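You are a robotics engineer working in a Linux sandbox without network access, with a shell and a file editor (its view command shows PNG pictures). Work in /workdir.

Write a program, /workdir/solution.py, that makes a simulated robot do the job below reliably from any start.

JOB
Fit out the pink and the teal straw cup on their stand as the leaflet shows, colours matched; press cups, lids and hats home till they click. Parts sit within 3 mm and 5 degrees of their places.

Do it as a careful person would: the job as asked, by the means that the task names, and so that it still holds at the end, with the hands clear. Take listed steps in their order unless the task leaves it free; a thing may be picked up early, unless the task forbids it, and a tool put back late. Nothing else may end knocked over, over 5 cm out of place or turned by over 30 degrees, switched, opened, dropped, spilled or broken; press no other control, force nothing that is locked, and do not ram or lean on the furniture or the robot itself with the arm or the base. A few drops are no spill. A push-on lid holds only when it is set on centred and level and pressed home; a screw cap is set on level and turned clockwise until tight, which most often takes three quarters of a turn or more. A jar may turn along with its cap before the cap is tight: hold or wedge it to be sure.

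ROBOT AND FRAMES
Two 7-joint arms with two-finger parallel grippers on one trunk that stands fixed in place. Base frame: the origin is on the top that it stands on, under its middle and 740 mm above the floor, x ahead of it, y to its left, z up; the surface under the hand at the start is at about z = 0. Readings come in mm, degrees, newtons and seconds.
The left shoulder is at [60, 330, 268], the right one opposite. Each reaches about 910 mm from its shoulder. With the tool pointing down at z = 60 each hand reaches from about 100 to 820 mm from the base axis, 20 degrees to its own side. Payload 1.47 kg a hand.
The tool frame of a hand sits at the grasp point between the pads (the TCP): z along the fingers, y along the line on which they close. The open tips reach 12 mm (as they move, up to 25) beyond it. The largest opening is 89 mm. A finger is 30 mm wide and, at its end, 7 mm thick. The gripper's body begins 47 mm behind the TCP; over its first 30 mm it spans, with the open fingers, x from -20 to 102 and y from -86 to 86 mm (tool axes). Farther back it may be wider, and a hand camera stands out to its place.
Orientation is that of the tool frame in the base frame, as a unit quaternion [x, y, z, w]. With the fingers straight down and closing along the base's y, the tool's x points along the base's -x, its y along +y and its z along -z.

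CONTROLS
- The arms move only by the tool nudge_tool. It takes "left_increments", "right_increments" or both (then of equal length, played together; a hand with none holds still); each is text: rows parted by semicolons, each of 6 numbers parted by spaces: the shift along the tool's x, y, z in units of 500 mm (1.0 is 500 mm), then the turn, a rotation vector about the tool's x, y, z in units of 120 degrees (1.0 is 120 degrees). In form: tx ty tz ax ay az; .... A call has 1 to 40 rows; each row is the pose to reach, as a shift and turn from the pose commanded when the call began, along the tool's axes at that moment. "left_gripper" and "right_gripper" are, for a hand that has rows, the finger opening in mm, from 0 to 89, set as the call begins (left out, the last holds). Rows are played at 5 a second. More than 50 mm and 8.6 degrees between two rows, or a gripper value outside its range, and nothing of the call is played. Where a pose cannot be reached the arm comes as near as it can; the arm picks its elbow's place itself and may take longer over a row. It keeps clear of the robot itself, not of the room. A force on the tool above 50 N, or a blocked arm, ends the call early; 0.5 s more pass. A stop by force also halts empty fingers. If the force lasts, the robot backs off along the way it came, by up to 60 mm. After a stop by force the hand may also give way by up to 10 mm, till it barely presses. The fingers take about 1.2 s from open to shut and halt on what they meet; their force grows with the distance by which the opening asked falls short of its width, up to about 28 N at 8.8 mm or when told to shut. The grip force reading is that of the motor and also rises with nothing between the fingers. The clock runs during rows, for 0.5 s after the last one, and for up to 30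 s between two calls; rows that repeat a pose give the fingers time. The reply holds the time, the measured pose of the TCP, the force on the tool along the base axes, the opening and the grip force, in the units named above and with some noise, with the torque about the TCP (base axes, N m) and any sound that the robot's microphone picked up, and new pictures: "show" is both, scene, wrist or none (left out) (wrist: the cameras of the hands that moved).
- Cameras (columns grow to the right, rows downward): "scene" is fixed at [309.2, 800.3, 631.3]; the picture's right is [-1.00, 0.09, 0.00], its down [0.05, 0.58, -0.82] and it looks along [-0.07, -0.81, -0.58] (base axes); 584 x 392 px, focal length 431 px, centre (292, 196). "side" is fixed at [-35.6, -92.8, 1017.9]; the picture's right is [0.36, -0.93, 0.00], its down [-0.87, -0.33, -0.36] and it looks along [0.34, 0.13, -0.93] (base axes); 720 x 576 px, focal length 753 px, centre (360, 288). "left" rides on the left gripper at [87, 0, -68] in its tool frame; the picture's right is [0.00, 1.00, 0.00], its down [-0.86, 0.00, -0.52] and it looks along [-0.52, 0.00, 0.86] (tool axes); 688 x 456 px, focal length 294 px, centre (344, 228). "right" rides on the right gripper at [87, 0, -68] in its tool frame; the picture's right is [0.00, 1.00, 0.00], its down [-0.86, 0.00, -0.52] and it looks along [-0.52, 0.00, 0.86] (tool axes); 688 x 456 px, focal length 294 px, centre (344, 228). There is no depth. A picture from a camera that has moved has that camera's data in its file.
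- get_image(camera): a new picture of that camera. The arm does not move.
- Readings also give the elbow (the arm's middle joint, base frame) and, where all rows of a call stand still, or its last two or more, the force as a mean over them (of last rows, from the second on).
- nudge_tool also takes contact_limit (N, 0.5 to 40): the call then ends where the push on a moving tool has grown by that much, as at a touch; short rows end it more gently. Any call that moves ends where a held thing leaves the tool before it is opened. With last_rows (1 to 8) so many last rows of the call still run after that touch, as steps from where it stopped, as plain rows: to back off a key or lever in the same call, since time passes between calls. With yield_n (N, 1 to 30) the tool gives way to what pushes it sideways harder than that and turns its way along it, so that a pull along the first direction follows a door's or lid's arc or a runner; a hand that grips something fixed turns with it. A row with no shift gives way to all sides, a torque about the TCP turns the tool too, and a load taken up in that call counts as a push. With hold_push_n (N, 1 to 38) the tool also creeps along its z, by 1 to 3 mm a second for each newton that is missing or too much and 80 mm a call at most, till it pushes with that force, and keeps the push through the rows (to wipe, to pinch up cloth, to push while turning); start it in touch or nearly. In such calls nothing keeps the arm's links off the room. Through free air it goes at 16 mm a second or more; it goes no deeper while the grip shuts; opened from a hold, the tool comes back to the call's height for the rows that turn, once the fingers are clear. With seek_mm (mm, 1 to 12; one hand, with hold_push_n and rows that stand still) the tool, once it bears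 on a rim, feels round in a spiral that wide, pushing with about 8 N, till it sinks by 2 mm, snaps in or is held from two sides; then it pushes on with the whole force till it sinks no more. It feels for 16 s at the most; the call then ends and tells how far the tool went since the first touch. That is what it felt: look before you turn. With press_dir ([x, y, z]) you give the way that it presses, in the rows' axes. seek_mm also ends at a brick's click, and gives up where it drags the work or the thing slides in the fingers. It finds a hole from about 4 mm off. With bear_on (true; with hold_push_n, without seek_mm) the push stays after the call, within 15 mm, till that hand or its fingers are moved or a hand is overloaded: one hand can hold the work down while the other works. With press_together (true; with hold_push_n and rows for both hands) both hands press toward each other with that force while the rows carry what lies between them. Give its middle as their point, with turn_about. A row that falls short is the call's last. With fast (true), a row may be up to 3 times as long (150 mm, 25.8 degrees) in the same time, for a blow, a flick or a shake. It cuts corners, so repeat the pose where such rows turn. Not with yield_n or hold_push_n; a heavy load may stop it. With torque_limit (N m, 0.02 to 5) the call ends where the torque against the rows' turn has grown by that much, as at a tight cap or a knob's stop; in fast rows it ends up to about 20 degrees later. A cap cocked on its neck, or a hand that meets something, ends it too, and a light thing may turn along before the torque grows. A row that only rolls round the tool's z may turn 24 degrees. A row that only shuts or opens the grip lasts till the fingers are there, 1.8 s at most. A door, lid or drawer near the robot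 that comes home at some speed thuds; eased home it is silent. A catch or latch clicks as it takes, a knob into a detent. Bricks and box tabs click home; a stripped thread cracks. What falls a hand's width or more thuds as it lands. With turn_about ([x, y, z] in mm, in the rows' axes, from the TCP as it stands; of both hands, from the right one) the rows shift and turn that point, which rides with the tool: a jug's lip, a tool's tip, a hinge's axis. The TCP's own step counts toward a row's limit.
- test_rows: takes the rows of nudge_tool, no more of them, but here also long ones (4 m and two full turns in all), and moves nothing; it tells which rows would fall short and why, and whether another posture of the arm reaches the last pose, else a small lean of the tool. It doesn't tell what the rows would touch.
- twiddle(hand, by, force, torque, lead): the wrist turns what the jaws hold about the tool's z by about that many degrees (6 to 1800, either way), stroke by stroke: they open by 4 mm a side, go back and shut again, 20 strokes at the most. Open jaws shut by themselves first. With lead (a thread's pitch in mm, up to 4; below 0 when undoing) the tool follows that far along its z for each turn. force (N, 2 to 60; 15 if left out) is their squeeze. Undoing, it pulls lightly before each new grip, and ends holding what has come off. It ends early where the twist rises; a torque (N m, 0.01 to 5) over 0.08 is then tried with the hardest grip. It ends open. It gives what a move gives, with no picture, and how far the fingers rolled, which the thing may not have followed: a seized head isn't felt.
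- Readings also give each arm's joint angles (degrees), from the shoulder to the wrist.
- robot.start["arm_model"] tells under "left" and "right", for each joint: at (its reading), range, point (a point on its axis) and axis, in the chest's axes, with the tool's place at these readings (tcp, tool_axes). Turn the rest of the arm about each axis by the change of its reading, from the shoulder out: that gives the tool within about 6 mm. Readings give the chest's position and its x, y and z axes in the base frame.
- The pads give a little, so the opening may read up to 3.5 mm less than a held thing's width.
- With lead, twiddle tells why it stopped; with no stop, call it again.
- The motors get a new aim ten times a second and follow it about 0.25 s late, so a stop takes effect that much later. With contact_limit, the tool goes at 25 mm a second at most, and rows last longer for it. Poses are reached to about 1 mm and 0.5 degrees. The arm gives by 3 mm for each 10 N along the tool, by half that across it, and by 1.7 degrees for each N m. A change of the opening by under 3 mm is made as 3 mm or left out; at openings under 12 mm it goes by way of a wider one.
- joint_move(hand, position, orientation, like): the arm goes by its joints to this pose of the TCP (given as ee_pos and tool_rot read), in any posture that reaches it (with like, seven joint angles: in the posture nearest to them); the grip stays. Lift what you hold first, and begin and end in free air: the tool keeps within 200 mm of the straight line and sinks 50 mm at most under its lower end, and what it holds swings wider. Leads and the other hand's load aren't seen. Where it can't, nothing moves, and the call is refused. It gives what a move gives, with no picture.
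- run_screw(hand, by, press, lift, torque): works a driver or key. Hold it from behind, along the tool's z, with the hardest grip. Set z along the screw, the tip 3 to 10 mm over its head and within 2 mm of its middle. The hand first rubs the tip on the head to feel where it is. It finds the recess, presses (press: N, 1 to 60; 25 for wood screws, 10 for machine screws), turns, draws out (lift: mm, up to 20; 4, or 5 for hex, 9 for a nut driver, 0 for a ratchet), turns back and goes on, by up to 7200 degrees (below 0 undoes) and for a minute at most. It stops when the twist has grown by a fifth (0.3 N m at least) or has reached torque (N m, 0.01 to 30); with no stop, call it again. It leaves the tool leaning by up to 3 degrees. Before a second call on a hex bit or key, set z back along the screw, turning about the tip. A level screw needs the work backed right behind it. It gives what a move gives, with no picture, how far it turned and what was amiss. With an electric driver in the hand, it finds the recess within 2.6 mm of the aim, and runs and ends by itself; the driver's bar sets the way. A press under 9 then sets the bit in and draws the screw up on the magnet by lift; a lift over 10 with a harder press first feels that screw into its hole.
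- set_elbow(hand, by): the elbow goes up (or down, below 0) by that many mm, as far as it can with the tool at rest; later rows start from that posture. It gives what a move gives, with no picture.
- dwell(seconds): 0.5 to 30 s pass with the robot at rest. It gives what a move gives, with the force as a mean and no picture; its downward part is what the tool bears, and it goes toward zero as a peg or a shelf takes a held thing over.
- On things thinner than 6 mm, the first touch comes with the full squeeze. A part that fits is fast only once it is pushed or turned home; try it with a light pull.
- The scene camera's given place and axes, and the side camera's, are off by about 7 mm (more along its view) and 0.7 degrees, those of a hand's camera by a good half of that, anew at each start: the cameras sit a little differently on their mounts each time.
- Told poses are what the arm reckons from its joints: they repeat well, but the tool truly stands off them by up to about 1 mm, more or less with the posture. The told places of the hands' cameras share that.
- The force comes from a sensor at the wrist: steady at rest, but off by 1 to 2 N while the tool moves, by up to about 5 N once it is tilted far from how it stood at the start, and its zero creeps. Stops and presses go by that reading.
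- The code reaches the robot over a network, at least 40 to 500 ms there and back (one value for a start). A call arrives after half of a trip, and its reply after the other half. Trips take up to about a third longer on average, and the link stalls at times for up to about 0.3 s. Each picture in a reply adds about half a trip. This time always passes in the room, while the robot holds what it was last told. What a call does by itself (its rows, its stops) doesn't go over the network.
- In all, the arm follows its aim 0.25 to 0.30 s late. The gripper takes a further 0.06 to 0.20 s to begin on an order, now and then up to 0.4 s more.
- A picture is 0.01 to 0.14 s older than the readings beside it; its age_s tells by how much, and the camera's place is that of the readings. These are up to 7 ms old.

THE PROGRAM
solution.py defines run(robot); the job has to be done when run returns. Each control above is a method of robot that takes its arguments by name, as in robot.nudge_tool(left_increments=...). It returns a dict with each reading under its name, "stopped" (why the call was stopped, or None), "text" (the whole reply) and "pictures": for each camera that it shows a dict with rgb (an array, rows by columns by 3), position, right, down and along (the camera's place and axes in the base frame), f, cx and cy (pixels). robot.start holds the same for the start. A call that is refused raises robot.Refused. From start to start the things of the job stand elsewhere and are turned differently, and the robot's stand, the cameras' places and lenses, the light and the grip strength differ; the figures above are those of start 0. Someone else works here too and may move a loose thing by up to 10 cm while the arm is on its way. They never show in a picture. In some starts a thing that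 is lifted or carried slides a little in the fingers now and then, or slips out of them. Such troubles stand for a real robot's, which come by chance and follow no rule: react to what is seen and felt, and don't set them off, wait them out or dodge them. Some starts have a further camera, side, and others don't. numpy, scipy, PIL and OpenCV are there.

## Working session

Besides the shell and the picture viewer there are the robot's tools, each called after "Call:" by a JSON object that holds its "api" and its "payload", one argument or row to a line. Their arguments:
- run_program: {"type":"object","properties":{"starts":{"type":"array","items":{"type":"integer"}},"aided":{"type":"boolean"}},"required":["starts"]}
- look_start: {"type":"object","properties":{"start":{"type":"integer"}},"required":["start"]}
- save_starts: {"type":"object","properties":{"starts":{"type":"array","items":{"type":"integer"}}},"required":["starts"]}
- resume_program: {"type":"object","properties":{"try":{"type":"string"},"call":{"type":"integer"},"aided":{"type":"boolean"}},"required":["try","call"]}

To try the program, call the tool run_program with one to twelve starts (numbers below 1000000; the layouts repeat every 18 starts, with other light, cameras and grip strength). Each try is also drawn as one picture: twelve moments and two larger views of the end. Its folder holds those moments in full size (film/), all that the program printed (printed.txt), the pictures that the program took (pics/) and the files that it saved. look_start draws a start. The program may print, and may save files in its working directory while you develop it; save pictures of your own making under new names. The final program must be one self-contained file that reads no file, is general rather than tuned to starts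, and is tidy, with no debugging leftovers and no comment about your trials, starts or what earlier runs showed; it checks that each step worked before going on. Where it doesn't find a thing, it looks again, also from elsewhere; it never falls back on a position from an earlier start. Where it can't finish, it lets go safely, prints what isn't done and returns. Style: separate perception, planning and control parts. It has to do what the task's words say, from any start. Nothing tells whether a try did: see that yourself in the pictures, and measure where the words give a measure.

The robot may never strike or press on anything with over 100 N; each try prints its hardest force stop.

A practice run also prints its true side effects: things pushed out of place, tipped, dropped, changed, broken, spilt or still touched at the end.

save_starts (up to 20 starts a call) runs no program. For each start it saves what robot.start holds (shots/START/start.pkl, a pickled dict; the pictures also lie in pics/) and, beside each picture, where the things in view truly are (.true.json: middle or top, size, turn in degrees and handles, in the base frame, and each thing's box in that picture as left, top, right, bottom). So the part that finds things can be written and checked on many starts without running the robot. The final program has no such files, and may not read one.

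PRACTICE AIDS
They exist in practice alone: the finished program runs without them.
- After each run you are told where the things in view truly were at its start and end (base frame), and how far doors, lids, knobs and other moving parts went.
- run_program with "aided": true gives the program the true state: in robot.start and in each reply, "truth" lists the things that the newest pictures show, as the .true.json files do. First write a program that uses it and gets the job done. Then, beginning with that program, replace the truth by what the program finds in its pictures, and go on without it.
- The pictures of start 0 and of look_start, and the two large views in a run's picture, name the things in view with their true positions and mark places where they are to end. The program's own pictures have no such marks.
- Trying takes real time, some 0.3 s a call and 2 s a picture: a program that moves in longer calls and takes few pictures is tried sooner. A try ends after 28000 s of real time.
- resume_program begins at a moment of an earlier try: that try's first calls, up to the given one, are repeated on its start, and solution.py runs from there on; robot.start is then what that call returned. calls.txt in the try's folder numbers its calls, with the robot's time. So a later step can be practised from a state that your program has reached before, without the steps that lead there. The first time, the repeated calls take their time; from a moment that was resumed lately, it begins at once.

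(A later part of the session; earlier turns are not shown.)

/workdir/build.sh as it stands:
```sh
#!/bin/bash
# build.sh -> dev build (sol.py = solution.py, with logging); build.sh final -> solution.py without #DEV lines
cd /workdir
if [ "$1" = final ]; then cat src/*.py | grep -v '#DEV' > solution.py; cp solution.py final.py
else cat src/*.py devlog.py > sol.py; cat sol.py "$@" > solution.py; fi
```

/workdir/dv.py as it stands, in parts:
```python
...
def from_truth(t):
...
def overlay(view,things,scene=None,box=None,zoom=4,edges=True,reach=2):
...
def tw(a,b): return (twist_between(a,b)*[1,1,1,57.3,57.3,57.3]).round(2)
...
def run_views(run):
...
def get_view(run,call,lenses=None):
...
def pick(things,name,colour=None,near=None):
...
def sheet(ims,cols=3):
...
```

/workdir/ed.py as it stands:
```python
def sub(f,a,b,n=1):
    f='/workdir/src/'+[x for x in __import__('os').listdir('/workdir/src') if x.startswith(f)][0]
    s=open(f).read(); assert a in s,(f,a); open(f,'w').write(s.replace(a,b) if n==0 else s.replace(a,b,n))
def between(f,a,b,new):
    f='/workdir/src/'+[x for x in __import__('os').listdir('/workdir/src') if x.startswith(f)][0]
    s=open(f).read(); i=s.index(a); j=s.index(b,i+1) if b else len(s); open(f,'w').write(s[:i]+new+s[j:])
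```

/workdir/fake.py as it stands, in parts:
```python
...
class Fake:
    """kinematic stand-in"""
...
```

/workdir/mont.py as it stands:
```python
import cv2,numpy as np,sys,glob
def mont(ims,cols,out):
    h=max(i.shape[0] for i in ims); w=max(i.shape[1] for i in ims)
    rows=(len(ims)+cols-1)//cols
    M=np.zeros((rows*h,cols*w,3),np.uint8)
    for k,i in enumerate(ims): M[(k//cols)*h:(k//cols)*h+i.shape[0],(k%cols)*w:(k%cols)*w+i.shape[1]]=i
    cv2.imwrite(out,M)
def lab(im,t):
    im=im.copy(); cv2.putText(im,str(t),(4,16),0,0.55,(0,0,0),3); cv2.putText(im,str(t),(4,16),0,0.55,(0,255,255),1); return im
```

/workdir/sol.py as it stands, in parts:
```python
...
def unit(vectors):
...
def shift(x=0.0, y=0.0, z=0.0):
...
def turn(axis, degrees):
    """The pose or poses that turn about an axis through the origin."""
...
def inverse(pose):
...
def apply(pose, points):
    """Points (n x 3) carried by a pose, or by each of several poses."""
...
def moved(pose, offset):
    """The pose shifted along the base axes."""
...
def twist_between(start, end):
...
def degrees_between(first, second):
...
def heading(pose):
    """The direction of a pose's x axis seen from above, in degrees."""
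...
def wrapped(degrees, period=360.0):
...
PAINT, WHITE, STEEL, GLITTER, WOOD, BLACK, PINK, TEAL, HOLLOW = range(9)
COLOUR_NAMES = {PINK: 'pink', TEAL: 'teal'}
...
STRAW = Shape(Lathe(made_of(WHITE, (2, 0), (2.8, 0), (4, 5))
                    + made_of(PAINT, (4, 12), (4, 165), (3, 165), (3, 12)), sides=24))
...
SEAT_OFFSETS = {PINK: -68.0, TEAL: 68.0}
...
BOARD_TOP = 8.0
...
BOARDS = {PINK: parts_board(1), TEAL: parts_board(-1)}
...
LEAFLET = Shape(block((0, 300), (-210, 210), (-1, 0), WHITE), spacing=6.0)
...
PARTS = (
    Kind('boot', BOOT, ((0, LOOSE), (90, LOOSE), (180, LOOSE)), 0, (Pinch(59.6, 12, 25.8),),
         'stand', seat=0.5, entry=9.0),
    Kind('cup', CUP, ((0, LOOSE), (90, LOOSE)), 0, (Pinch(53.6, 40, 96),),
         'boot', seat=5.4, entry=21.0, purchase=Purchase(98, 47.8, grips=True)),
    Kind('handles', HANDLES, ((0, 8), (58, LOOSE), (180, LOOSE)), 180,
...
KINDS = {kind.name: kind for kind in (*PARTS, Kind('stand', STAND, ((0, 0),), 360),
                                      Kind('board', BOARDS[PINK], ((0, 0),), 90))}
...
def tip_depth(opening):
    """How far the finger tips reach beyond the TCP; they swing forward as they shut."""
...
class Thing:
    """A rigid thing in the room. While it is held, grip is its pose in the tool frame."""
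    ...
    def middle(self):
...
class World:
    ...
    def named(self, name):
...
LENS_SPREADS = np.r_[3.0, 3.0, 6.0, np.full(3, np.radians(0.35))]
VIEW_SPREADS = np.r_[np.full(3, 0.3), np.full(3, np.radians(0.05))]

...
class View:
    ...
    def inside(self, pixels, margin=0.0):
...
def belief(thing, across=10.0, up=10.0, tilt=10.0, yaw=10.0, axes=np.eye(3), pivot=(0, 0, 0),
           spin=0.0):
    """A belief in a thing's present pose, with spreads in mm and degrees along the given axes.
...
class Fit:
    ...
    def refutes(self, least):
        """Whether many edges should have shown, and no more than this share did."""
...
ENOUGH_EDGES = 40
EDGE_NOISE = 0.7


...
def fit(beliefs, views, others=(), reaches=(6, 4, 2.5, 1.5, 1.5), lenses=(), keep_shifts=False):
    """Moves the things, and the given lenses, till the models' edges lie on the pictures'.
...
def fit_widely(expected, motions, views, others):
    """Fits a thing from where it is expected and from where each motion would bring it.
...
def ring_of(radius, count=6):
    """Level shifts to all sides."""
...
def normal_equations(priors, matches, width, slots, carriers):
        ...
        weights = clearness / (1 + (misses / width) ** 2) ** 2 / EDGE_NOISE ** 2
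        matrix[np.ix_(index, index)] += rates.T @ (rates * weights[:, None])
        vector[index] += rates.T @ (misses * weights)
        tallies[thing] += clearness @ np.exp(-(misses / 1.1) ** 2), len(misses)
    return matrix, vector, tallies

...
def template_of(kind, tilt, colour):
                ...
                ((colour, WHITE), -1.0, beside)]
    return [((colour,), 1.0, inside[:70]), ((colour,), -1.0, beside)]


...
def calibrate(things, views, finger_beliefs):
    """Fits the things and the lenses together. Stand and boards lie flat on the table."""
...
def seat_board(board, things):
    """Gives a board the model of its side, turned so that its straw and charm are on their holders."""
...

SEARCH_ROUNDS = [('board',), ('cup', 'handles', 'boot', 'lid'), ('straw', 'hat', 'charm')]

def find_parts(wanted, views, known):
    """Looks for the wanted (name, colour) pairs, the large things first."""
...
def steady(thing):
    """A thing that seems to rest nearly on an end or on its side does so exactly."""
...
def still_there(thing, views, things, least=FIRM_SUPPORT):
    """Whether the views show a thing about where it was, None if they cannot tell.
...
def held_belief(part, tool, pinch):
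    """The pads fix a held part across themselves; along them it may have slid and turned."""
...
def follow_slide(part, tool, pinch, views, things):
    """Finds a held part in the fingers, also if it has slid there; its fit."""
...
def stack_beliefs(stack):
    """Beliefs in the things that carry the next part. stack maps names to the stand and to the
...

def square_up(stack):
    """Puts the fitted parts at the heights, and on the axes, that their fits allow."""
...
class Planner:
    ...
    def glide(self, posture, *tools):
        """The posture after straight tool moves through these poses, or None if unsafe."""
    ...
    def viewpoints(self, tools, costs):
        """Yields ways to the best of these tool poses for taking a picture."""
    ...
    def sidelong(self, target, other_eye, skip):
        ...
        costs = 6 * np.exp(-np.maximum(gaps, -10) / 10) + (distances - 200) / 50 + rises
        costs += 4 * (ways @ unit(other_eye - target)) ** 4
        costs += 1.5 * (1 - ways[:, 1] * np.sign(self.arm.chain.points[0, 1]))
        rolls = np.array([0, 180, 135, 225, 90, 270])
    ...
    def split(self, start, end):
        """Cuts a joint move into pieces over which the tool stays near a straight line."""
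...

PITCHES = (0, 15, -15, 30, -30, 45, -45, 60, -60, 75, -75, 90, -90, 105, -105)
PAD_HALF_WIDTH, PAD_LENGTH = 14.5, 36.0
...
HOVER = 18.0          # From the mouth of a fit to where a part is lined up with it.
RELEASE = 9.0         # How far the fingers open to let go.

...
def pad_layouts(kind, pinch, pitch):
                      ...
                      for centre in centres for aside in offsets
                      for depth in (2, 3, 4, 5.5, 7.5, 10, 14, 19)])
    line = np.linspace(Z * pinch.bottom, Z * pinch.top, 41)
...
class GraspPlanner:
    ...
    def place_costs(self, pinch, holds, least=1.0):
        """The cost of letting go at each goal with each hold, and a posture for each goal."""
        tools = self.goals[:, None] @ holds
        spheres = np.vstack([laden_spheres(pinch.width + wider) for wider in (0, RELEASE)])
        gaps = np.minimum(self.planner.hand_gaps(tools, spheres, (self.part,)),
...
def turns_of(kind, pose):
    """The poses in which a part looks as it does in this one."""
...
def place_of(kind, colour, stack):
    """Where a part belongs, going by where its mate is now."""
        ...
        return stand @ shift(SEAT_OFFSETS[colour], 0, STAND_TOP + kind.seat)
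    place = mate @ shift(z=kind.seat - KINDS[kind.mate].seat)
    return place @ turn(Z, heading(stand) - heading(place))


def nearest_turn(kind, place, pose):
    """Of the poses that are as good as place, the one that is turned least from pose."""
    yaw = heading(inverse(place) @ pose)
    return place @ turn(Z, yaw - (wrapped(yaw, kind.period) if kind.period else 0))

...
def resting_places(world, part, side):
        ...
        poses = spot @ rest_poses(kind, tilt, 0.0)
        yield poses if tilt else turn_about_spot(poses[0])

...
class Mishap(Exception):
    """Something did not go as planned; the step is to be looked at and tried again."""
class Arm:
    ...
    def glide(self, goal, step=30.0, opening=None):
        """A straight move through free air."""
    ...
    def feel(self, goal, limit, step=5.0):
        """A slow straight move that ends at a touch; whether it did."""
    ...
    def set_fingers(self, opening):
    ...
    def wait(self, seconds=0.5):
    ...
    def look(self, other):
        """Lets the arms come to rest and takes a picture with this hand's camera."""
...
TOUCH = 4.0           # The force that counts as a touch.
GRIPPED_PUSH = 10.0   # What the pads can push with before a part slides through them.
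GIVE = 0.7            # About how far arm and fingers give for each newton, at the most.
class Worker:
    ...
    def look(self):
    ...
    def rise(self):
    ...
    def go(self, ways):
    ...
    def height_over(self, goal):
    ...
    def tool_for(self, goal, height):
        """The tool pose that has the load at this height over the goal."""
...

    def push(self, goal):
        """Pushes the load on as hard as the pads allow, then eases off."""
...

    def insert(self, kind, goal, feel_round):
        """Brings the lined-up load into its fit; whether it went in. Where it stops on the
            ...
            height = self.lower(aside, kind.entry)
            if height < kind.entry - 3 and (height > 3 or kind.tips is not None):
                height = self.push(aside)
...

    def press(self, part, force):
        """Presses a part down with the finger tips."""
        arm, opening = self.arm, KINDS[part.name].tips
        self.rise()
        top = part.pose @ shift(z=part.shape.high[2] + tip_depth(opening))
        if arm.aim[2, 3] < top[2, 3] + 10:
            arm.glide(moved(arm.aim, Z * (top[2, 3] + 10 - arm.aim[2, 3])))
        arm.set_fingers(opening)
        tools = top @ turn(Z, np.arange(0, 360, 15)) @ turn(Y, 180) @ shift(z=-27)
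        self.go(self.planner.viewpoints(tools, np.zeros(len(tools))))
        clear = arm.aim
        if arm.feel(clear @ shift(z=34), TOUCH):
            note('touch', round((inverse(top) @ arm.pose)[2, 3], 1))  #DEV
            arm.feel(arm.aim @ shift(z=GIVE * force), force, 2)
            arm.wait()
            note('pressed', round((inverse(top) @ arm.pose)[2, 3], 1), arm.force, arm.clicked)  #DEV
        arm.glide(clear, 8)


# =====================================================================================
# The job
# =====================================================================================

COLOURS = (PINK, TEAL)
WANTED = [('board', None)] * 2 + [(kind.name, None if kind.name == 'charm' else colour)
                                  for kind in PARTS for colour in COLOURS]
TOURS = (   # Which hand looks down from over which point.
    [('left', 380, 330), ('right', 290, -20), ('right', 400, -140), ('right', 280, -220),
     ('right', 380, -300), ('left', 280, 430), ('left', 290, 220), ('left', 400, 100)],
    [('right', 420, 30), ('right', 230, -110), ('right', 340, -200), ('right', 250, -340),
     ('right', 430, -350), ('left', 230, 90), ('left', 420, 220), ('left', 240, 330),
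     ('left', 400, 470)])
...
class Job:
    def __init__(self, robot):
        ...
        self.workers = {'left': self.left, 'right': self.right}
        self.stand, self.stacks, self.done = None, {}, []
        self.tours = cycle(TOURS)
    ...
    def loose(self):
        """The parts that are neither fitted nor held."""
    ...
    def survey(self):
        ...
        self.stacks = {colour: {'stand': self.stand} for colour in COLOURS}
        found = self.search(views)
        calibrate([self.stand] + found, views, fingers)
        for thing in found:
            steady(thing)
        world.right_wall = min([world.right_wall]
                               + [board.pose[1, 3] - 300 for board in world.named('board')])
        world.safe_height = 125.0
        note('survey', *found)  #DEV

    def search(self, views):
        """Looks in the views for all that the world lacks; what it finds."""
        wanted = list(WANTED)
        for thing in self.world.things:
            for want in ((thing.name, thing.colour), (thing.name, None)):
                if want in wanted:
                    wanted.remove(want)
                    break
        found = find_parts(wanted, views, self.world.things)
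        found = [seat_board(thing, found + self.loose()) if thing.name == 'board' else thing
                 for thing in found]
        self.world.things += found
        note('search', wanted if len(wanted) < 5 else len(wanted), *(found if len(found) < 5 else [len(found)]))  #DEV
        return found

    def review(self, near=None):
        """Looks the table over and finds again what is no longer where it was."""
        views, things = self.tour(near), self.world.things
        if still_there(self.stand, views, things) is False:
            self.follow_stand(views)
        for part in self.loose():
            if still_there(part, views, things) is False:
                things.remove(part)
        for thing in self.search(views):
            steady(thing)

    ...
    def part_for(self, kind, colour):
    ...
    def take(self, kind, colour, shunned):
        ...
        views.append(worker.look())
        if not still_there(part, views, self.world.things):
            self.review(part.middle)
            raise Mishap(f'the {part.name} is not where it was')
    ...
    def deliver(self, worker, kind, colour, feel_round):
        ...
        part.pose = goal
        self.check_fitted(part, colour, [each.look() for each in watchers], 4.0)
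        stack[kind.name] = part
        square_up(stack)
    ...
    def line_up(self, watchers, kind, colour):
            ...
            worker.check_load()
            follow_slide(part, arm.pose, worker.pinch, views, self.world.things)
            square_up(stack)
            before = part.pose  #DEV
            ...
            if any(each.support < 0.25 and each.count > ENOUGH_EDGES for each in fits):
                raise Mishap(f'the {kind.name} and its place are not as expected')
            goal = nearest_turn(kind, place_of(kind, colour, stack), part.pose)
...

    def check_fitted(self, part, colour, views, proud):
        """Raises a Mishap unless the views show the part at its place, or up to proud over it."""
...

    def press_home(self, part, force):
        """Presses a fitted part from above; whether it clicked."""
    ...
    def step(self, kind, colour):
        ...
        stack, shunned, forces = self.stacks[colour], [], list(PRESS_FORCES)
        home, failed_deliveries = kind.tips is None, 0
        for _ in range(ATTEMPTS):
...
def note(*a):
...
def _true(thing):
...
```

```bash
cd /workdir; cat > e1.py <<'E'
from ed import *
sub('47','''def square_up(stack):''','''def follow_stack(stack, views, things):
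    """Finds the fitted parts again, which have some play, and aligns the views with them."""
    square_up(stack)
    for expected in stack_beliefs(stack)[1:]:
        fit_widely(expected, ring_of(2.2), views, things)
    fit(stack_beliefs(stack), views, things, keep_shifts=True)


def see_together(part, tool, pinch, stack, views, things):
    """Finds a held part and the stack under it; whether the views bear both out."""
    follow_stack(stack, views, things)
    follow_slide(part, tool, pinch, views, things)
    before = part.pose  #DEV
    fits = fit([held_belief(part, tool, pinch), *stack_beliefs(stack)], views, things, (3, 2, 1.5))
    note_lineup(part, before, stack, fits)  #DEV
    part.grip = inverse(tool) @ part.pose
    return not any(each.refutes(0.25) for each in fits)


def square_up(stack):''')
E
python e1.py; ./build.sh; cat > bl.py <<'E'
"""offline line-up benchmark"""
from dv import *
import sys,re
M.note=lambda *a:None; out={}
def nl(part,before,stack,fits): out['f']=fits
M.note_lineup=nl
def tru(truth,t):
    key={'handles':'ring'}.get(t.name,t.name); c=[x for x in truth if x['name'].split()[-1]==key]
    return min(c,key=lambda x:np.linalg.norm(x['centre']-t.middle)) if c else None
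if __name__=='__main__':
  E=[]
  for run in sys.argv[1:]:
    d,R=run_views(run); last=None
    for line in open(d+'/dev.txt'):
        if ' lineup ' not in line: continue
        c=int(line.split()[0][1:]); cs=[c-2,c] if c-2 in R and R[c-2]['side']!=R[c]['side'] else [c]
        V=[get_view(run,k)[0] for k in cs]; th=get_view(run,c)[1]
        part=[t for t in th if t.grip is not None][0]; kind=KINDS[part.name]; stand=pick(th,'stand')
        col=min(COLOURS,key=lambda k:np.linalg.norm((apply(stand.pose,[X*SEAT_OFFSETS[k]])[0]-part.middle)[:2]))
        seat=apply(stand.pose,[X*SEAT_OFFSETS[col]])[0]
        stack={'stand':stand,**{k.name:t for k in PARTS for t in th if t.name==k.name and t is not part and np.linalg.norm((t.middle-seat)[:2])<8}}
        t0=time.time(); ok=see_together(part,V[0].tool,kind.pinches[0],stack,V,th)
        mate=stack[kind.mate]; truth=V[-1].truth+V[0].truth; a,b=tru(truth,part),tru(truth,mate)
        e=(part.middle-a['centre'])-(mate.middle-b['centre']); E.append(e)
        print(run[-7:],c,part.name,len(V),e.round(1),f"tilt {degrees_between(part.pose[:3,2],Z):.1f}/{a['tilt']}",*[f'{f.support:.2f}/{f.count}' for f in out['f']],f'{time.time()-t0:.1f}s',flush=True)
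  print(np.sqrt(np.mean(np.square(E),0)))
E
(python bl.py 014_start16 014_start3 > v/b1.txt & python bl.py 014_start9 014_start4 > v/b2.txt; wait); cat v/b1.txt v/b2.txt
```

```text
start16 51 boot 2 [-0.5 -0.8  0.4] tilt 0.2/0 0.53/372 0.67/994 5.7s
start16 88 boot 2 [0.1 0.9 0.7] tilt 0.3/0 0.67/285 0.45/757 0.8s
start16 146 cup 2 [-1.3  1.5  2. ] tilt 0.9/0 0.44/415 0.67/490 0.49/226 8.1s
start16 221 cup 2 [-0.2  0.6  0.1] tilt 0.1/0 0.61/386 0.59/733 0.55/244 1.4s
start16 271 handles 2 [-0.3 -0.1  0.5] tilt 0.3/0 0.60/545 0.72/664 0.50/560 2.2s
start16 280 handles 2 [-0.1  0.   0.3] tilt 0.1/0 0.61/546 0.70/676 0.50/572 2.3s
start16 320 handles 2 [-0.5  0.   0.3] tilt 0.6/0 0.51/470 0.63/743 0.55/564 9.6s
start16 356 lid 2 [-0.8  0.2  0.3] tilt 0.3/0 0.60/257 0.65/681 0.51/436 1.9s
start16 392 lid 2 [ 0.7  2.3 24.9] tilt 7.1/7 0.74/248 0.60/769 0.21/446 2.0s
start16 401 lid 1 [ 1.2  0.7 26.1] tilt 0.2/0 0.74/148 0.69/288 0.26/253 1.1s
start16 452 lid 2 [0.  0.  1.2] tilt 0.5/0 0.51/239 0.64/738 0.57/361 6.4s
start16 491 straw 2 [-0.4  0.3 -0.1] tilt 0.2/0 0.72/194 0.66/679 0.59/430 2.2s
start16 532 straw 2 [ 1.1  0.1 -0.2] tilt 0.8/0 0.59/190 0.64/617 0.52/425 2.1s
start16 571 charm 2 [ 1.2 -2.5  0.9] tilt 0.4/0 0.64/416 0.72/336 0.51/455 0.54/122 2.8s
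start16 614 charm 2 [0.9 0.2 0.7] tilt 1.4/2 0.44/333 0.71/633 0.55/468 0.41/93 7.9s
start16 652 hat 2 [-0.8 -0.   0.7] tilt 4.1/0 0.54/103 0.69/436 0.45/485 0.62/112 2.5s
start16 692 hat 2 [-0.2  0.1  1.9] tilt 1.1/1 0.58/120 0.62/392 0.54/321 0.46/98 2.3s
start16 697 hat 2 [0.8 0.8 1. ] tilt 0.8/0 0.57/126 0.60/375 0.53/308 0.49/81 2.2s
start16 706 hat 2 [1.3 0.2 1.3] tilt 1.5/2 0.61/115 0.63/360 0.54/314 0.54/74 2.3s
start16 772 hat 2 [-1.3  0.1  0.9] tilt 0.9/1 0.56/134 0.60/361 0.54/318 0.53/75 2.3s
start16 777 hat 2 [-0.2 -0.4  1.3] tilt 1.1/1 0.60/121 0.60/384 0.53/308 0.47/86 2.3s
_start3 50 boot 2 [-0.1 -1.4  1.2] tilt 0.4/0 0.66/301 0.64/1174 0.9s
_start3 90 boot 2 [-0.3  0.6  0.5] tilt 0.2/0 0.62/303 0.54/792 0.8s
_start3 151 cup 2 [-0.6 -0.2  0.5] tilt 0.2/0 0.55/412 0.47/492 0.62/198 1.7s
_start3 200 cup 2 [-0.4  0.9  0.8] tilt 1.1/1 0.65/292 0.73/461 0.60/128 1.4s
_start3 249 handles 2 [-1.   0.7  0.3] tilt 0.8/0 0.67/475 0.70/783 0.60/562 2.3s
_start3 285 handles 2 [-0.5  0.   0.8] tilt 0.4/1 0.51/468 0.71/736 0.60/578 9.7s
_start3 358 lid 2 [ 0.2 -0.3  0.5] tilt 0.7/0 0.77/262 0.65/725 0.58/363 2.1s
_start3 401 lid 2 [-0.2  0.9 -0.4] tilt 0.5/0 0.46/240 0.60/749 0.56/438 6.6s
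_start3 442 straw 2 [-0.2 -0.2 -0.2] tilt 0.4/0 0.81/195 0.65/574 0.66/428 2.2s
_start3 481 straw 2 [ 0.2  0.6 -0.3] tilt 0.1/0 0.63/192 0.68/591 0.52/421 2.3s
_start3 486 straw 2 [-0.3  0.5 -0.4] tilt 0.0/0 0.62/193 0.69/595 0.50/422 2.2s
[0.69504689 0.83081435 6.43296457]
_start9 50 boot 2 [-0.5  0.8  0.9] tilt 0.6/0 0.53/348 0.64/1254 5.7s
_start9 88 boot 2 [-0.3  0.2  1.3] tilt 0.5/0 0.54/365 0.53/858 0.9s
_start9 125 cup 2 [0.2 1.9 0.6] tilt 0.1/0 0.55/407 0.59/879 0.43/212 1.5s
_start9 173 cup 2 [0.2 0.6 0.7] tilt 0.2/0 0.63/398 0.60/786 0.54/230 1.4s
_start9 223 handles 2 [-0.6  0.5  0.3] tilt 0.3/0 0.58/594 0.79/576 0.50/586 2.2s
_start9 281 handles 2 [ 0.1 -0.6  0.6] tilt 0.7/0 0.55/601 0.74/565 0.52/584 2.3s
_start9 317 lid 2 [-0.5  0.5  0.4] tilt 0.4/0 0.69/250 0.61/888 0.49/398 1.8s
_start9 355 lid 2 [-0.2 -0.2  0.5] tilt 0.2/0 0.45/236 0.68/531 0.51/363 6.2s
_start9 393 straw 2 [ 0.1 -0.4  0.3] tilt 0.5/0 0.74/184 0.76/382 0.62/396 2.1s
_start9 429 straw 2 [-0.9 -1.   0.8] tilt 0.2/0 0.55/186 0.67/520 0.60/430 2.1s
_start9 434 straw 2 [-2.4 -2.4  1.1] tilt 2.5/1 0.56/189 0.67/529 0.58/426 6.8s
_start9 443 straw 2 [-0.9 -0.6  0.6] tilt 1.4/2 0.55/189 0.68/520 0.57/430 2.2s
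_start9 506 straw 2 [-0.3 -0.7  0.8] tilt 1.5/2 0.53/187 0.67/532 0.58/414 6.7s
_start9 515 straw 2 [-0.6 -1.7  1.1] tilt 1.2/1 0.56/185 0.68/526 0.59/422 2.2s
_start9 584 charm 2 [ 0.6 -0.4  0.7] tilt 0.5/0 0.49/418 0.70/515 0.60/450 0.55/96 7.9s
_start4 49 boot 2 [ 0.7 -0.8  0.8] tilt 32.3/32 0.72/180 0.69/972 0.7s
_start4 54 boot 2 [ 0.8 -1.5  0.6] tilt 0.3/0 0.55/266 0.60/991 0.8s
_start4 98 boot 2 [-2.3  1.9 -0.2] tilt 0.1/0 0.60/284 0.47/823 0.8s
_start4 139 cup 2 [ 0.6 -0.2  0.2] tilt 0.4/0 0.57/403 0.60/1050 0.56/216 1.5s
_start4 196 cup 2 [-0.8 -0.3  1. ] tilt 2.6/0 0.49/186 0.47/746 0.44/269 7.3s
_start4 262 handles 2 [ 0.1 -0.4 -0. ] tilt 1.0/1 0.57/439 0.55/698 0.48/484 2.2s
_start4 298 handles 2 [-0.1 -0.8 -0.6] tilt 0.3/0 0.42/606 0.65/575 0.46/584 10.5s
_start4 334 lid 2 [ 1.  -0.4  0.6] tilt 0.4/0 0.52/230 0.57/827 0.49/365 6.4s
_start4 373 lid 2 [-0.5  0.1  0.3] tilt 0.8/0 0.38/245 0.55/701 0.47/433 6.7s
_start4 412 straw 2 [-0.7 -0.7 -0.7] tilt 2.1/2 0.69/184 0.66/426 0.61/380 2.3s
_start4 470 straw 2 [1.3 0.3 0.6] tilt 0.8/0 0.40/181 0.70/446 0.43/403 6.9s
[0.88104227 0.96851204 0.69423193]
```

```bash
cd /workdir; awk -F'[# ]' '$2>=85 && $2<=112' runs/014_start4/dev.txt | cut -c1-250; cat > t.py <<'E'
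from dv import *
run='014_start4'
V=[get_view(run,k)[0] for k in (96,98)]; th=get_view(run,98)[1]
part=[t for t in th if t.grip is not None][0]; stand=pick(th,'stand'); print(stand.middle)
M.note=lambda *a:None; M.note_lineup=M.note
T=[v.told for v in V]
see_together(part,V[0].tool,KINDS['boot'].pinches[0],{'stand':stand},V,th); print(stand.middle,heading(stand.pose),part.middle,[tw(a,v.told) for a,v in zip(T,V)])
cv2.imwrite('v/a.png',sheet([overlay(v,[part,stand],th,(100,0,600,456),1.6) for v in V],2))
E
python t.py
```

```text
#88 held [-1.08, 1.07, 0.54, 0.1, 0.11, -0.0] [0.66/206] true [269.0, 70.0, 163.0] t0 y-105.0
#98 held [0.71, -0.68, 0.07, -0.08, -0.16, 0.02] [0.61/289] true [270.0, 71.0, 56.0] t0 y-105.0
#98 lineup <boott [267.6, 72.2, 55.9] t0.1 h-15> true [270.0, 71.0, 56.0] t0 y-105.0 [0.60/284] [0.46/825] <stand [285.9, 4.4, 13.1] t0.0 h104> true [286.0, 5.0, 13.0] t0 y104.0
#101 felt 4.7
#104 pushed -0.4 False
#110 result <boott [269.2, 69.7, 29.8] t0.4 h-15> true [269.0, 70.0, 29.0] t0 y-105.0 off [0.29, -0.82, 0.13, -0.41, -0.13, -0.0] [0.62/356]
#112 === GRASP <cupp [331.0, -347.7, 65.3] t0.1 h0>  cost 3.4 w53.6 open72 lean 0/0 grip [0.0, 0.0, 93.7] cpu 61
[285.4842925    5.08243715  12.5       ]
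[285.89219856   4.40213615  13.13299694] 104.38246367805138 [267.63236814  72.2738693   55.88699823] [array([ 0.02,  0.12, -0.48, -0.01,  0.  , -0.02]), array([-0.03, -0.09, -0.14, -0.01,  0.  ,  0.02])]
```

View /workdir/v/a.png

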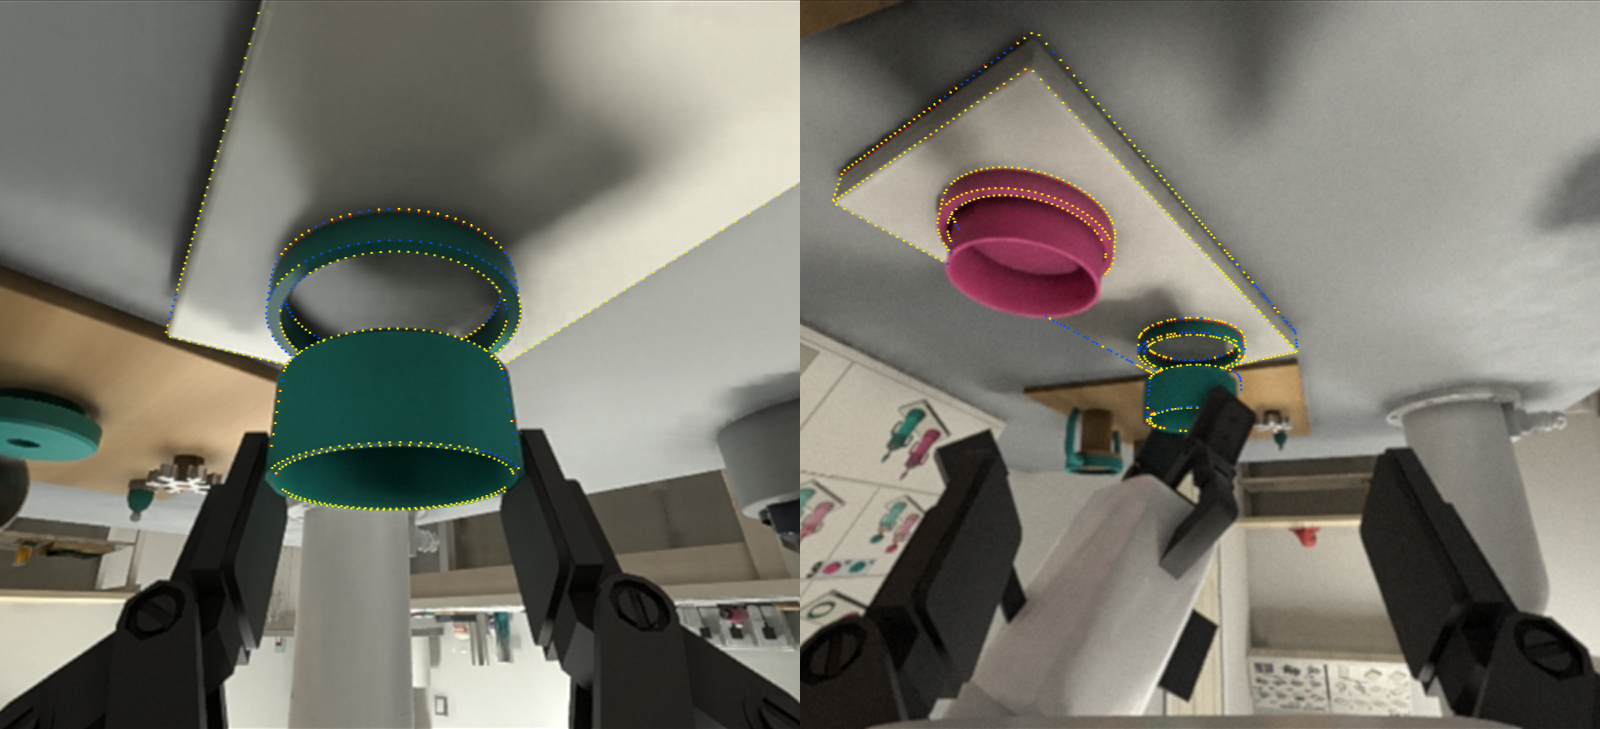

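```bash
cd /workdir; cat > e1.py <<'E'
from ed import *
sub('40','''        matrix[np.ix_(index, index)] += rates.T @ (rates * weights[:, None])
        vector[index] += rates.T @ (misses * weights)
''','''        swell = rates.T @ weights / (weights.sum() + EDGE_SWELL ** -2)
        matrix[np.ix_(index, index)] += (rates - swell).T @ (rates * weights[:, None])
        vector[index] += (rates - swell).T @ (misses * weights)
''')
sub('40','EDGE_NOISE = 0.7\n','''EDGE_NOISE = 0.7    # In pixels, for each point of an edge.
EDGE_SWELL = 0.3    # In pixels, for all edges of a thing together.
''')
E
python e1.py; ./build.sh; cat > bl2.py <<'E'
from dv import *
import sys,pickle,bl
from bl import tru
def cases(runs):
  for run in runs:
    d,R=run_views(run)
    for line in open(d+'/dev.txt'):
        if ' lineup ' not in line: continue
        c=int(line.split()[0][1:]); cs=[c-2,c] if c-2 in R and R[c-2]['side']!=R[c]['side'] else [c]
        if (run,c) in (('014_start16',392),('014_start16',401)): continue
        V=[get_view(run,k)[0] for k in cs]; th=get_view(run,c)[1]
        part=[t for t in th if t.grip is not None][0]; kind=KINDS[part.name]; stand=pick(th,'stand')
        col=min(COLOURS,key=lambda k:np.linalg.norm((apply(stand.pose,[X*SEAT_OFFSETS[k]])[0]-part.middle)[:2]))
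        seat=apply(stand.pose,[X*SEAT_OFFSETS[col]])[0]
        stack={'stand':stand,**{k.name:t for k in PARTS for t in th if t.name==k.name and t is not part and np.linalg.norm((t.middle-seat)[:2])<8}}
        mate=stack[kind.mate]; truth=V[-1].truth+V[0].truth; a,b=tru(truth,part),tru(truth,mate)
        part.pose=moved(part.pose,a['centre']-part.middle); part.grip=inverse(V[0].tool)@part.pose
        for t in stack.values():
            x=tru(truth,t)
            if x and t.name!='stand': t.pose=moved(t.pose,(x['centre']-t.middle)*[1,1,0])
        yield run,c,V,th,part,kind,stack,mate,a,b
C=list(cases(sys.argv[1:]))
for swell,vs in [(1e-3,(0.3,0.05)),(0.3,(0.3,0.05)),(1,(0.3,0.05)),(1e-3,(0.6,0.15)),(0.3,(0.6,0.15)),(1,(0.6,0.15)),(0.3,(1.2,0.3))]:
    M.EDGE_SWELL=swell; M.VIEW_SPREADS=np.r_[np.full(3,vs[0]),np.full(3,np.radians(vs[1]))]; E=[]; T=[]
    for run,c,V,th,part,kind,stack,mate,a,b in C:
        P=[t.pose for t in th]; square_up(stack)
        for _ in range(2): fit([held_belief(part,V[0].tool,kind.pinches[0]),*stack_beliefs(stack)],V,th,(3,2,1.5))
        E.append((part.middle-a['centre'])-(mate.middle-b['centre'])); T.append(degrees_between(part.pose[:3,2],Z)-a['tilt'])
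        for t,p in zip(th,P): t.pose=p
    E=np.array(E); h=np.linalg.norm(E[:,:2],axis=1); print(swell,vs,'rms',np.sqrt(np.mean(h**2)).round(2),'z',E[:,2].mean().round(2),E[:,2].std().round(2),'tilt',np.sqrt(np.mean(np.square(T))).round(2),[(C[k][1],C[k][4].name,float(h[k].round(1))) for k in np.argsort(-h)[:4]],flush=True)
E
(python bl2.py 014_start16 014_start3 > v/b1.txt & python bl2.py 014_start9 014_start4 > v/b2.txt; wait); cat v/b1.txt v/b2.txt
```

```text
0.001 (0.3, 0.05) rms 0.81 z 0.55 0.6 tilt 0.99 [(146, 'cup', 1.7), (772, 'hat', 1.5), (50, 'boot', 1.4), (249, 'handles', 1.1)]
0.3 (0.3, 0.05) rms 0.78 z 0.45 0.62 tilt 0.97 [(146, 'cup', 1.6), (88, 'boot', 1.6), (50, 'boot', 1.4), (249, 'handles', 1.1)]
1 (0.3, 0.05) rms 0.8 z 0.45 0.65 tilt 0.97 [(88, 'boot', 1.6), (146, 'cup', 1.6), (50, 'boot', 1.4), (772, 'hat', 1.1)]
0.001 (0.6, 0.15) rms 0.79 z 0.59 0.63 tilt 1.03 [(614, 'charm', 1.8), (772, 'hat', 1.6), (50, 'boot', 1.5), (249, 'handles', 1.1)]
0.3 (0.6, 0.15) rms 0.75 z 0.42 0.63 tilt 0.95 [(88, 'boot', 1.6), (50, 'boot', 1.4), (652, 'hat', 1.3), (614, 'charm', 1.2)]
1 (0.6, 0.15) rms 0.77 z 0.38 0.64 tilt 0.9 [(88, 'boot', 1.7), (652, 'hat', 1.5), (50, 'boot', 1.4), (777, 'hat', 1.2)]
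0.3 (1.2, 0.3) rms 0.74 z 0.39 0.67 tilt 0.97 [(88, 'boot', 1.6), (50, 'boot', 1.5), (652, 'hat', 1.2), (614, 'charm', 1.2)]
0.001 (0.3, 0.05) rms 1.05 z 0.63 0.55 tilt 0.73 [(429, 'straw', 1.9), (125, 'cup', 1.8), (54, 'boot', 1.8), (515, 'straw', 1.7)]
0.3 (0.3, 0.05) rms 1.17 z 0.28 0.44 tilt 0.51 [(98, 'boot', 2.9), (54, 'boot', 2.8), (125, 'cup', 1.6), (443, 'straw', 1.4)]
1 (0.3, 0.05) rms 1.17 z 0.14 0.7 tilt 0.53 [(98, 'boot', 3.1), (54, 'boot', 2.9), (125, 'cup', 1.6), (443, 'straw', 1.4)]
0.001 (0.6, 0.15) rms 1.21 z 0.62 0.43 tilt 0.79 [(434, 'straw', 2.9), (125, 'cup', 2.4), (515, 'straw', 1.9), (54, 'boot', 1.7)]
0.3 (0.6, 0.15) rms 1.19 z 0.31 0.54 tilt 0.53 [(98, 'boot', 2.7), (54, 'boot', 2.7), (125, 'cup', 1.8), (515, 'straw', 1.6)]
1 (0.6, 0.15) rms 1.18 z 0.19 0.7 tilt 0.47 [(98, 'boot', 2.9), (54, 'boot', 2.8), (125, 'cup', 1.8), (443, 'straw', 1.5)]
0.3 (1.2, 0.3) rms 1.1 z 0.28 0.58 tilt 0.49 [(54, 'boot', 2.6), (98, 'boot', 2.0), (125, 'cup', 1.9), (515, 'straw', 1.7)]
```

```bash
cd /workdir; cat > e1.py <<'E'
from ed import *
sub('40','''        swell = rates.T @ weights / (weights.sum() + EDGE_SWELL ** -2)
        matrix[np.ix_(index, index)] += (rates - swell).T @ (rates * weights[:, None])
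        vector[index] += (rates - swell).T @ (misses * weights)
''','''        matrix[np.ix_(index, index)] += rates.T @ (rates * weights[:, None])
        vector[index] += rates.T @ (misses * weights)
''')
sub('40','''EDGE_NOISE = 0.7    # In pixels, for each point of an edge.
EDGE_SWELL = 0.3    # In pixels, for all edges of a thing together.
''','EDGE_NOISE = 0.7    # In pixels.\n')
sub('40','np.r_[np.full(3, 0.3), np.full(3, np.radians(0.05))]','np.r_[np.full(3, 0.4), np.full(3, np.radians(0.08))]')
# search
sub('45',"    return [((colour,), 1.0, inside[:70]), ((colour,), -1.0, beside)]","    return [((colour,), 1.0, inside[made == PAINT][:70]), ((colour,), -1.0, beside)]")
sub('45','''SEARCH_ROUNDS =''','''def seat_straw(straw, boards):
    """A straw is hard to place from above; one that stands by a holder stands in it."""
    for board in boards:
        holder = board.pose @ shift(*board.shape.solids[2].centre[:2], BOARD_TOP)
        if np.linalg.norm(straw.middle - apply(holder, [STRAW.middle])[0]) < 20:
            straw.pose = holder


SEARCH_ROUNDS =''')
# planning
sub('50','''        costs += 4 * (ways @ unit(other_eye - target)) ** 4
''','''        other_way = unit(other_eye - target)
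        costs += 3 * (ways @ other_way) ** 4 + 3 * (unit(ways[:, :2]) @ unit(other_way[:2])) ** 4
''')
sub('55','PITCHES = (0, 15, -15,','PITCHES = (0, 8, -8, 15, -15,')
sub('55','for depth in (2, 3, 4,','for depth in (1, 2, 3, 4,')
sub('55',"RELEASE = 9.0 ","SLACK = 2.0           # How far over its place a part that does not click may be let go.\nRELEASE = 9.0 ")
sub('55',"        tools = self.goals[:, None] @ holds\n","        slack = 0 if self.kind.purchase and self.entry else SLACK\n        tools = moved(self.goals[:, None] @ holds, Z * slack)\n")
between('55',"    place = mate @ shift(z=kind.seat","def nearest_turn",'''    place = mate @ shift(z=kind.seat - KINDS[kind.mate].seat)
    if kind.name == 'charm':
        top = mate @ shift(z=STRAW.high[2])
        place = shift(*(top[:2, 3] + place[:2, 3]) / 2, place[2, 3])
    return place @ turn(Z, heading(stand) - heading(place))


''')
between('55',"        yield poses if tilt else",None,"        yield poses if tilt else turns_of(kind, poses[0])\n")
# work
sub('70',"kind.tips is not None","kind.purchase")
between('70',"    def push(self, goal):","    def insert(",'''    def ease(self):
        """Takes the push off the tool without moving it."""
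        self.arm.wait()
        self.arm.glide(moved(self.arm.aim, Z * (self.arm.pose - self.arm.aim)[2, 3]))

    def push(self, goal):
        """Pushes the load on as hard as the pads allow; the height that is left."""
        self.arm.feel(self.tool_for(goal, -GIVE * GRIPPED_PUSH), GRIPPED_PUSH, 2)
        self.ease()
        note('pushed', round(self.height_over(goal), 1), self.arm.clicked)  #DEV
        return self.height_over(goal)

''')
between('70',"    def press(self, part, force):",None,'''    def press(self, part, force):
        """Presses a fitted part down with the finger tips."""
        arm, purchase = self.arm, KINDS[part.name].purchase
        opening = purchase.opening + 14 * purchase.grips
        self.rise()
        arm.set_fingers(opening)
        seat = part.pose @ shift(z=purchase.height + tip_depth(purchase.opening))
        back = part.shape.high[2] - purchase.height + 27
        tools = seat @ turn(Z, np.arange(0, 360, 15)) @ turn(Y, 180) @ shift(z=-back)
        self.go(self.planner.viewpoints(tools, np.zeros(len(tools))))
        clear = arm.aim
        touched = arm.feel(clear @ shift(z=back + 7 * (not purchase.grips)), TOUCH)
        height = (inverse(seat) @ arm.pose)[2, 3]
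        note('touch', touched, round(height, 1))  #DEV
        if purchase.grips and height < 5:
            arm.set_fingers(purchase.opening - 10)
            touched = abs(arm.width - purchase.opening) < 4
        if touched and height < 5:
            arm.feel(arm.aim @ shift(z=GIVE * force), force, 2)
            note('pressed', round((inverse(seat) @ arm.pose)[2, 3], 1), arm.force, arm.width, arm.clicked)  #DEV
            self.ease()
        arm.set_fingers(opening)
        arm.glide(clear, 12)
''')
# job
between('80',"        found = self.search(views)\n        calibrate","    def review(",'''        found = self.search(views)
        calibrate([self.stand] + found, views, fingers)
        for thing in found + self.search(views):
            steady(thing)
        for _ in TOURS:
            if self.missing():
                self.review()
        world.right_wall = min([world.right_wall]
                               + [board.pose[1, 3] - 300 for board in world.named('board')])
        world.safe_height = 125.0

    def missing(self):
        wanted = list(WANTED)
        for thing in self.world.things:
            for want in ((thing.name, thing.colour), (thing.name, None)):
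                if want in wanted:
                    wanted.remove(want)
                    break
        return wanted

    def search(self, views):
        """Looks in the views for all that the world lacks; what it finds."""
        wanted = self.missing()
        found = find_parts(wanted, views, self.world.things)
        found = [seat_board(thing, found + self.loose()) if thing.name == 'board' else thing
                 for thing in found]
        self.world.things += found
        for thing in found:
            if thing.name == 'straw':
                seat_straw(thing, self.world.named('board'))
        note('search', wanted if len(wanted) < 5 else len(wanted), *(found if len(found) < 5 else [len(found)]))  #DEV
        return found

''')
sub('80',"        if not still_there(part, views, self.world.things):\n","        if not all(still_there(part, each, self.world.things) for each in (views[1:], views)):\n")
sub('80',"        self.check_fitted(part, colour, [each.look() for each in watchers], 4.0)\n","        self.check_fitted(part, colour, [each.look() for each in watchers], arm.clicked)\n")
between('80',"            follow_slide(part, arm.pose, worker.pinch, views, self.world.things)\n            square_up","                raise Mishap(f'the {kind.name} and its place","            if not see_together(part, arm.pose, worker.pinch, stack, views, self.world.things):\n")
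between('80',"    def check_fitted(","    def press_home(",'''    def check_fitted(self, part, colour, views, clicked):
        """Raises a Mishap unless the views show the part at its place. One that has clicked
        only has to be seen there."""
        kind, stack = KINDS[part.name], self.stacks[colour]
        follow_stack(stack, views, self.world.things)
        part.pose = place = nearest_turn(kind, place_of(kind, colour, stack), part.pose)
        mouth = shift(z=kind.entry if kind.name == 'straw' else 0)
        expected = belief(part, 1.5, 2, 0.8, 3 if kind.period else 0.1, pivot=mouth[:3, 3])
        found = fit_widely(expected, [shift(z=3), shift(z=6), *ring_of(2)], views, self.world.things)
        error = twist_between(place @ mouth, part.pose @ mouth)
        note('result', part, _true(part), 'off', _tw(place @ mouth, part.pose @ mouth), found)  #DEV
        if found.refutes(0.15 if clicked else 0.28):
            raise Mishap(f'the {kind.name} is not seen at its place')
        if not clicked and (np.linalg.norm(error[:2]) > 3 or error[2] > 4
                            or np.degrees(np.abs(error[3:]).max()) > 4):
            raise Mishap(f'the {kind.name} does not sit right')

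''')
sub('80',"kind.tips is None, 0","not kind.purchase, 0")
sub('80',"self.stand, self.stacks, self.done = None, {}, []","self.stand, self.stacks = None, {}")
E
python e1.py; ./build.sh; cat > tplan.py <<'E'
"""offline grasp planning over the truth of all layouts"""
from dv import *
from tr import truth
from fake import Fake
import sys
def world_of(i):
    T=truth(i); things=[]
    for t in T:
        x=from_truth(t)
        if x is not None:
            if t['tilt']>1: x.pose=shift(*t['centre'])@turn(Z,t['yaw'])@turn(X,t['tilt'])@shift(*-x.shape.middle)
            things.append(x)
    for c,side in ((PINK,1),(TEAL,-1)):
        st=[t for t in things if t.name=='straw' and t.colour==c][0]; ch=min([t for t in things if t.name=='charm'],key=lambda t:np.linalg.norm(t.middle-st.middle))
        d=st.middle-ch.middle; yaw=np.degrees(np.arctan2(d[1],d[0])-np.arctan2(-90*side,180))
        things.append(Thing('board',BOARDS[c],shift(*st.middle[:2],0)@turn(Z,yaw)@shift(-90,90*side),c))
    l=([t for t in T if 'leaflet' in t['name']]+[{'centre':[560,0,133],'yaw':-90}])[0]
    things.append(Thing('leaflet',LEAFLET,shift(*l['centre'])@turn(Z,wrapped(l['yaw'],90))@turn(Y,-62)@shift(-150)))
    return things
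def job_of(i):
    job=Job(Fake(i,M)); W=job.world; W.things=world_of(i); W.safe_height=125
    job.stand=[t for t in W.things if t.name=='stand'][0]; job.stacks={c:{'stand':job.stand} for c in COLOURS}
    W.right_wall=min(-485,min(t.pose[1,3] for t in W.things if t.name=='board')-300)
    for t in W.things:
        if t.name in KINDS: steady(t)
    return job
if __name__=='__main__':
  only=[a for a in sys.argv[1:] if not a.isdigit()]
  for i in [int(a) for a in sys.argv[1:] if a.isdigit()]:
    job=job_of(i); out=[]
    for kind in PARTS:
        for c in COLOURS:
            ps=[p for p in job.loose() if p.name==kind.name and p.colour in (c,None)]
            if not ps: continue
            part=job.part_for(kind,c); t0=time.time()
            if not only or kind.name in only:
              try:
                w,g,direct=job.plan_take(part,kind,c,[])
                out.append(f"{kind.name}{COLOUR_NAMES[c][0]}:{w.arm.side[0]}{'' if direct else ' REGRASP'} c{g.cost:.1f} p{degrees_between(g.hold[:3,2],-Z):.0f} {time.time()-t0:.0f}s")
              except NoWay as e: out.append(f'{kind.name}{COLOUR_NAMES[c][0]}: NOWAY {part.middle.round()} t{degrees_between(part.pose[:3,2],Z):.0f} {time.time()-t0:.0f}s')
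            part.pose=place_of(kind,c,job.stacks[c]); job.stacks[c][kind.name]=part
    print(i,' | '.join(out),flush=True)
E
(python tplan.py charm 0 1 2 3 4 5 6 7 8 > v/b1.txt 2>&1 & python tplan.py charm 9 10 11 12 13 14 15 16 17 > v/b2.txt 2>&1; wait); cat v/b1.txt v/b2.txt
```

```text
0 charmp:r c8.6 p8 1s | charmt:l c8.1 p0 1s
1 charmp:r c7.1 p8 1s | charmt:l c7.6 p8 1s
2 charmp:r c7.5 p8 2s | charmt:l c7.9 p8 1s
3 charmp:r c6.9 p8 1s | charmt:l c7.6 p8 1s
4 charmp:r c6.9 p8 1s | charmt:l c7.4 p8 1s
5 charmp:r c6.9 p8 2s | charmt:l c7.3 p8 1s
6 charmp:r c6.9 p8 1s | charmt:l c8.7 p8 1s
7 charmp:r c7.5 p8 1s | charmt:l c8.4 p0 1s
8 charmp:r c7.9 p0 1s | charmt:l c7.4 p8 1s
9 charmp:r c7.4 p8 1s | charmt:l c7.3 p8 1s
10 charmp:r c5.7 p0 2s | charmt:l c8.0 p8 1s
11 charmp:r c6.7 p8 1s | charmt:l c7.2 p8 1s
12 charmp:r c7.2 p8 1s | charmt:l c7.8 p8 1s
13 charmp:r c6.9 p8 1s | charmt:l c7.2 p8 1s
14 charmp: NOWAY [ 179. -319.   21.] t0 3s | charmt:l c7.6 p8 1s
15 charmp:r c5.8 p0 1s | charmt:l c7.3 p8 1s
16 charmp:r c7.1 p8 1s | charmt:l c7.6 p8 1s
17 charmp:r c6.9 p15 2s | charmt:l c8.0 p0 1s
```

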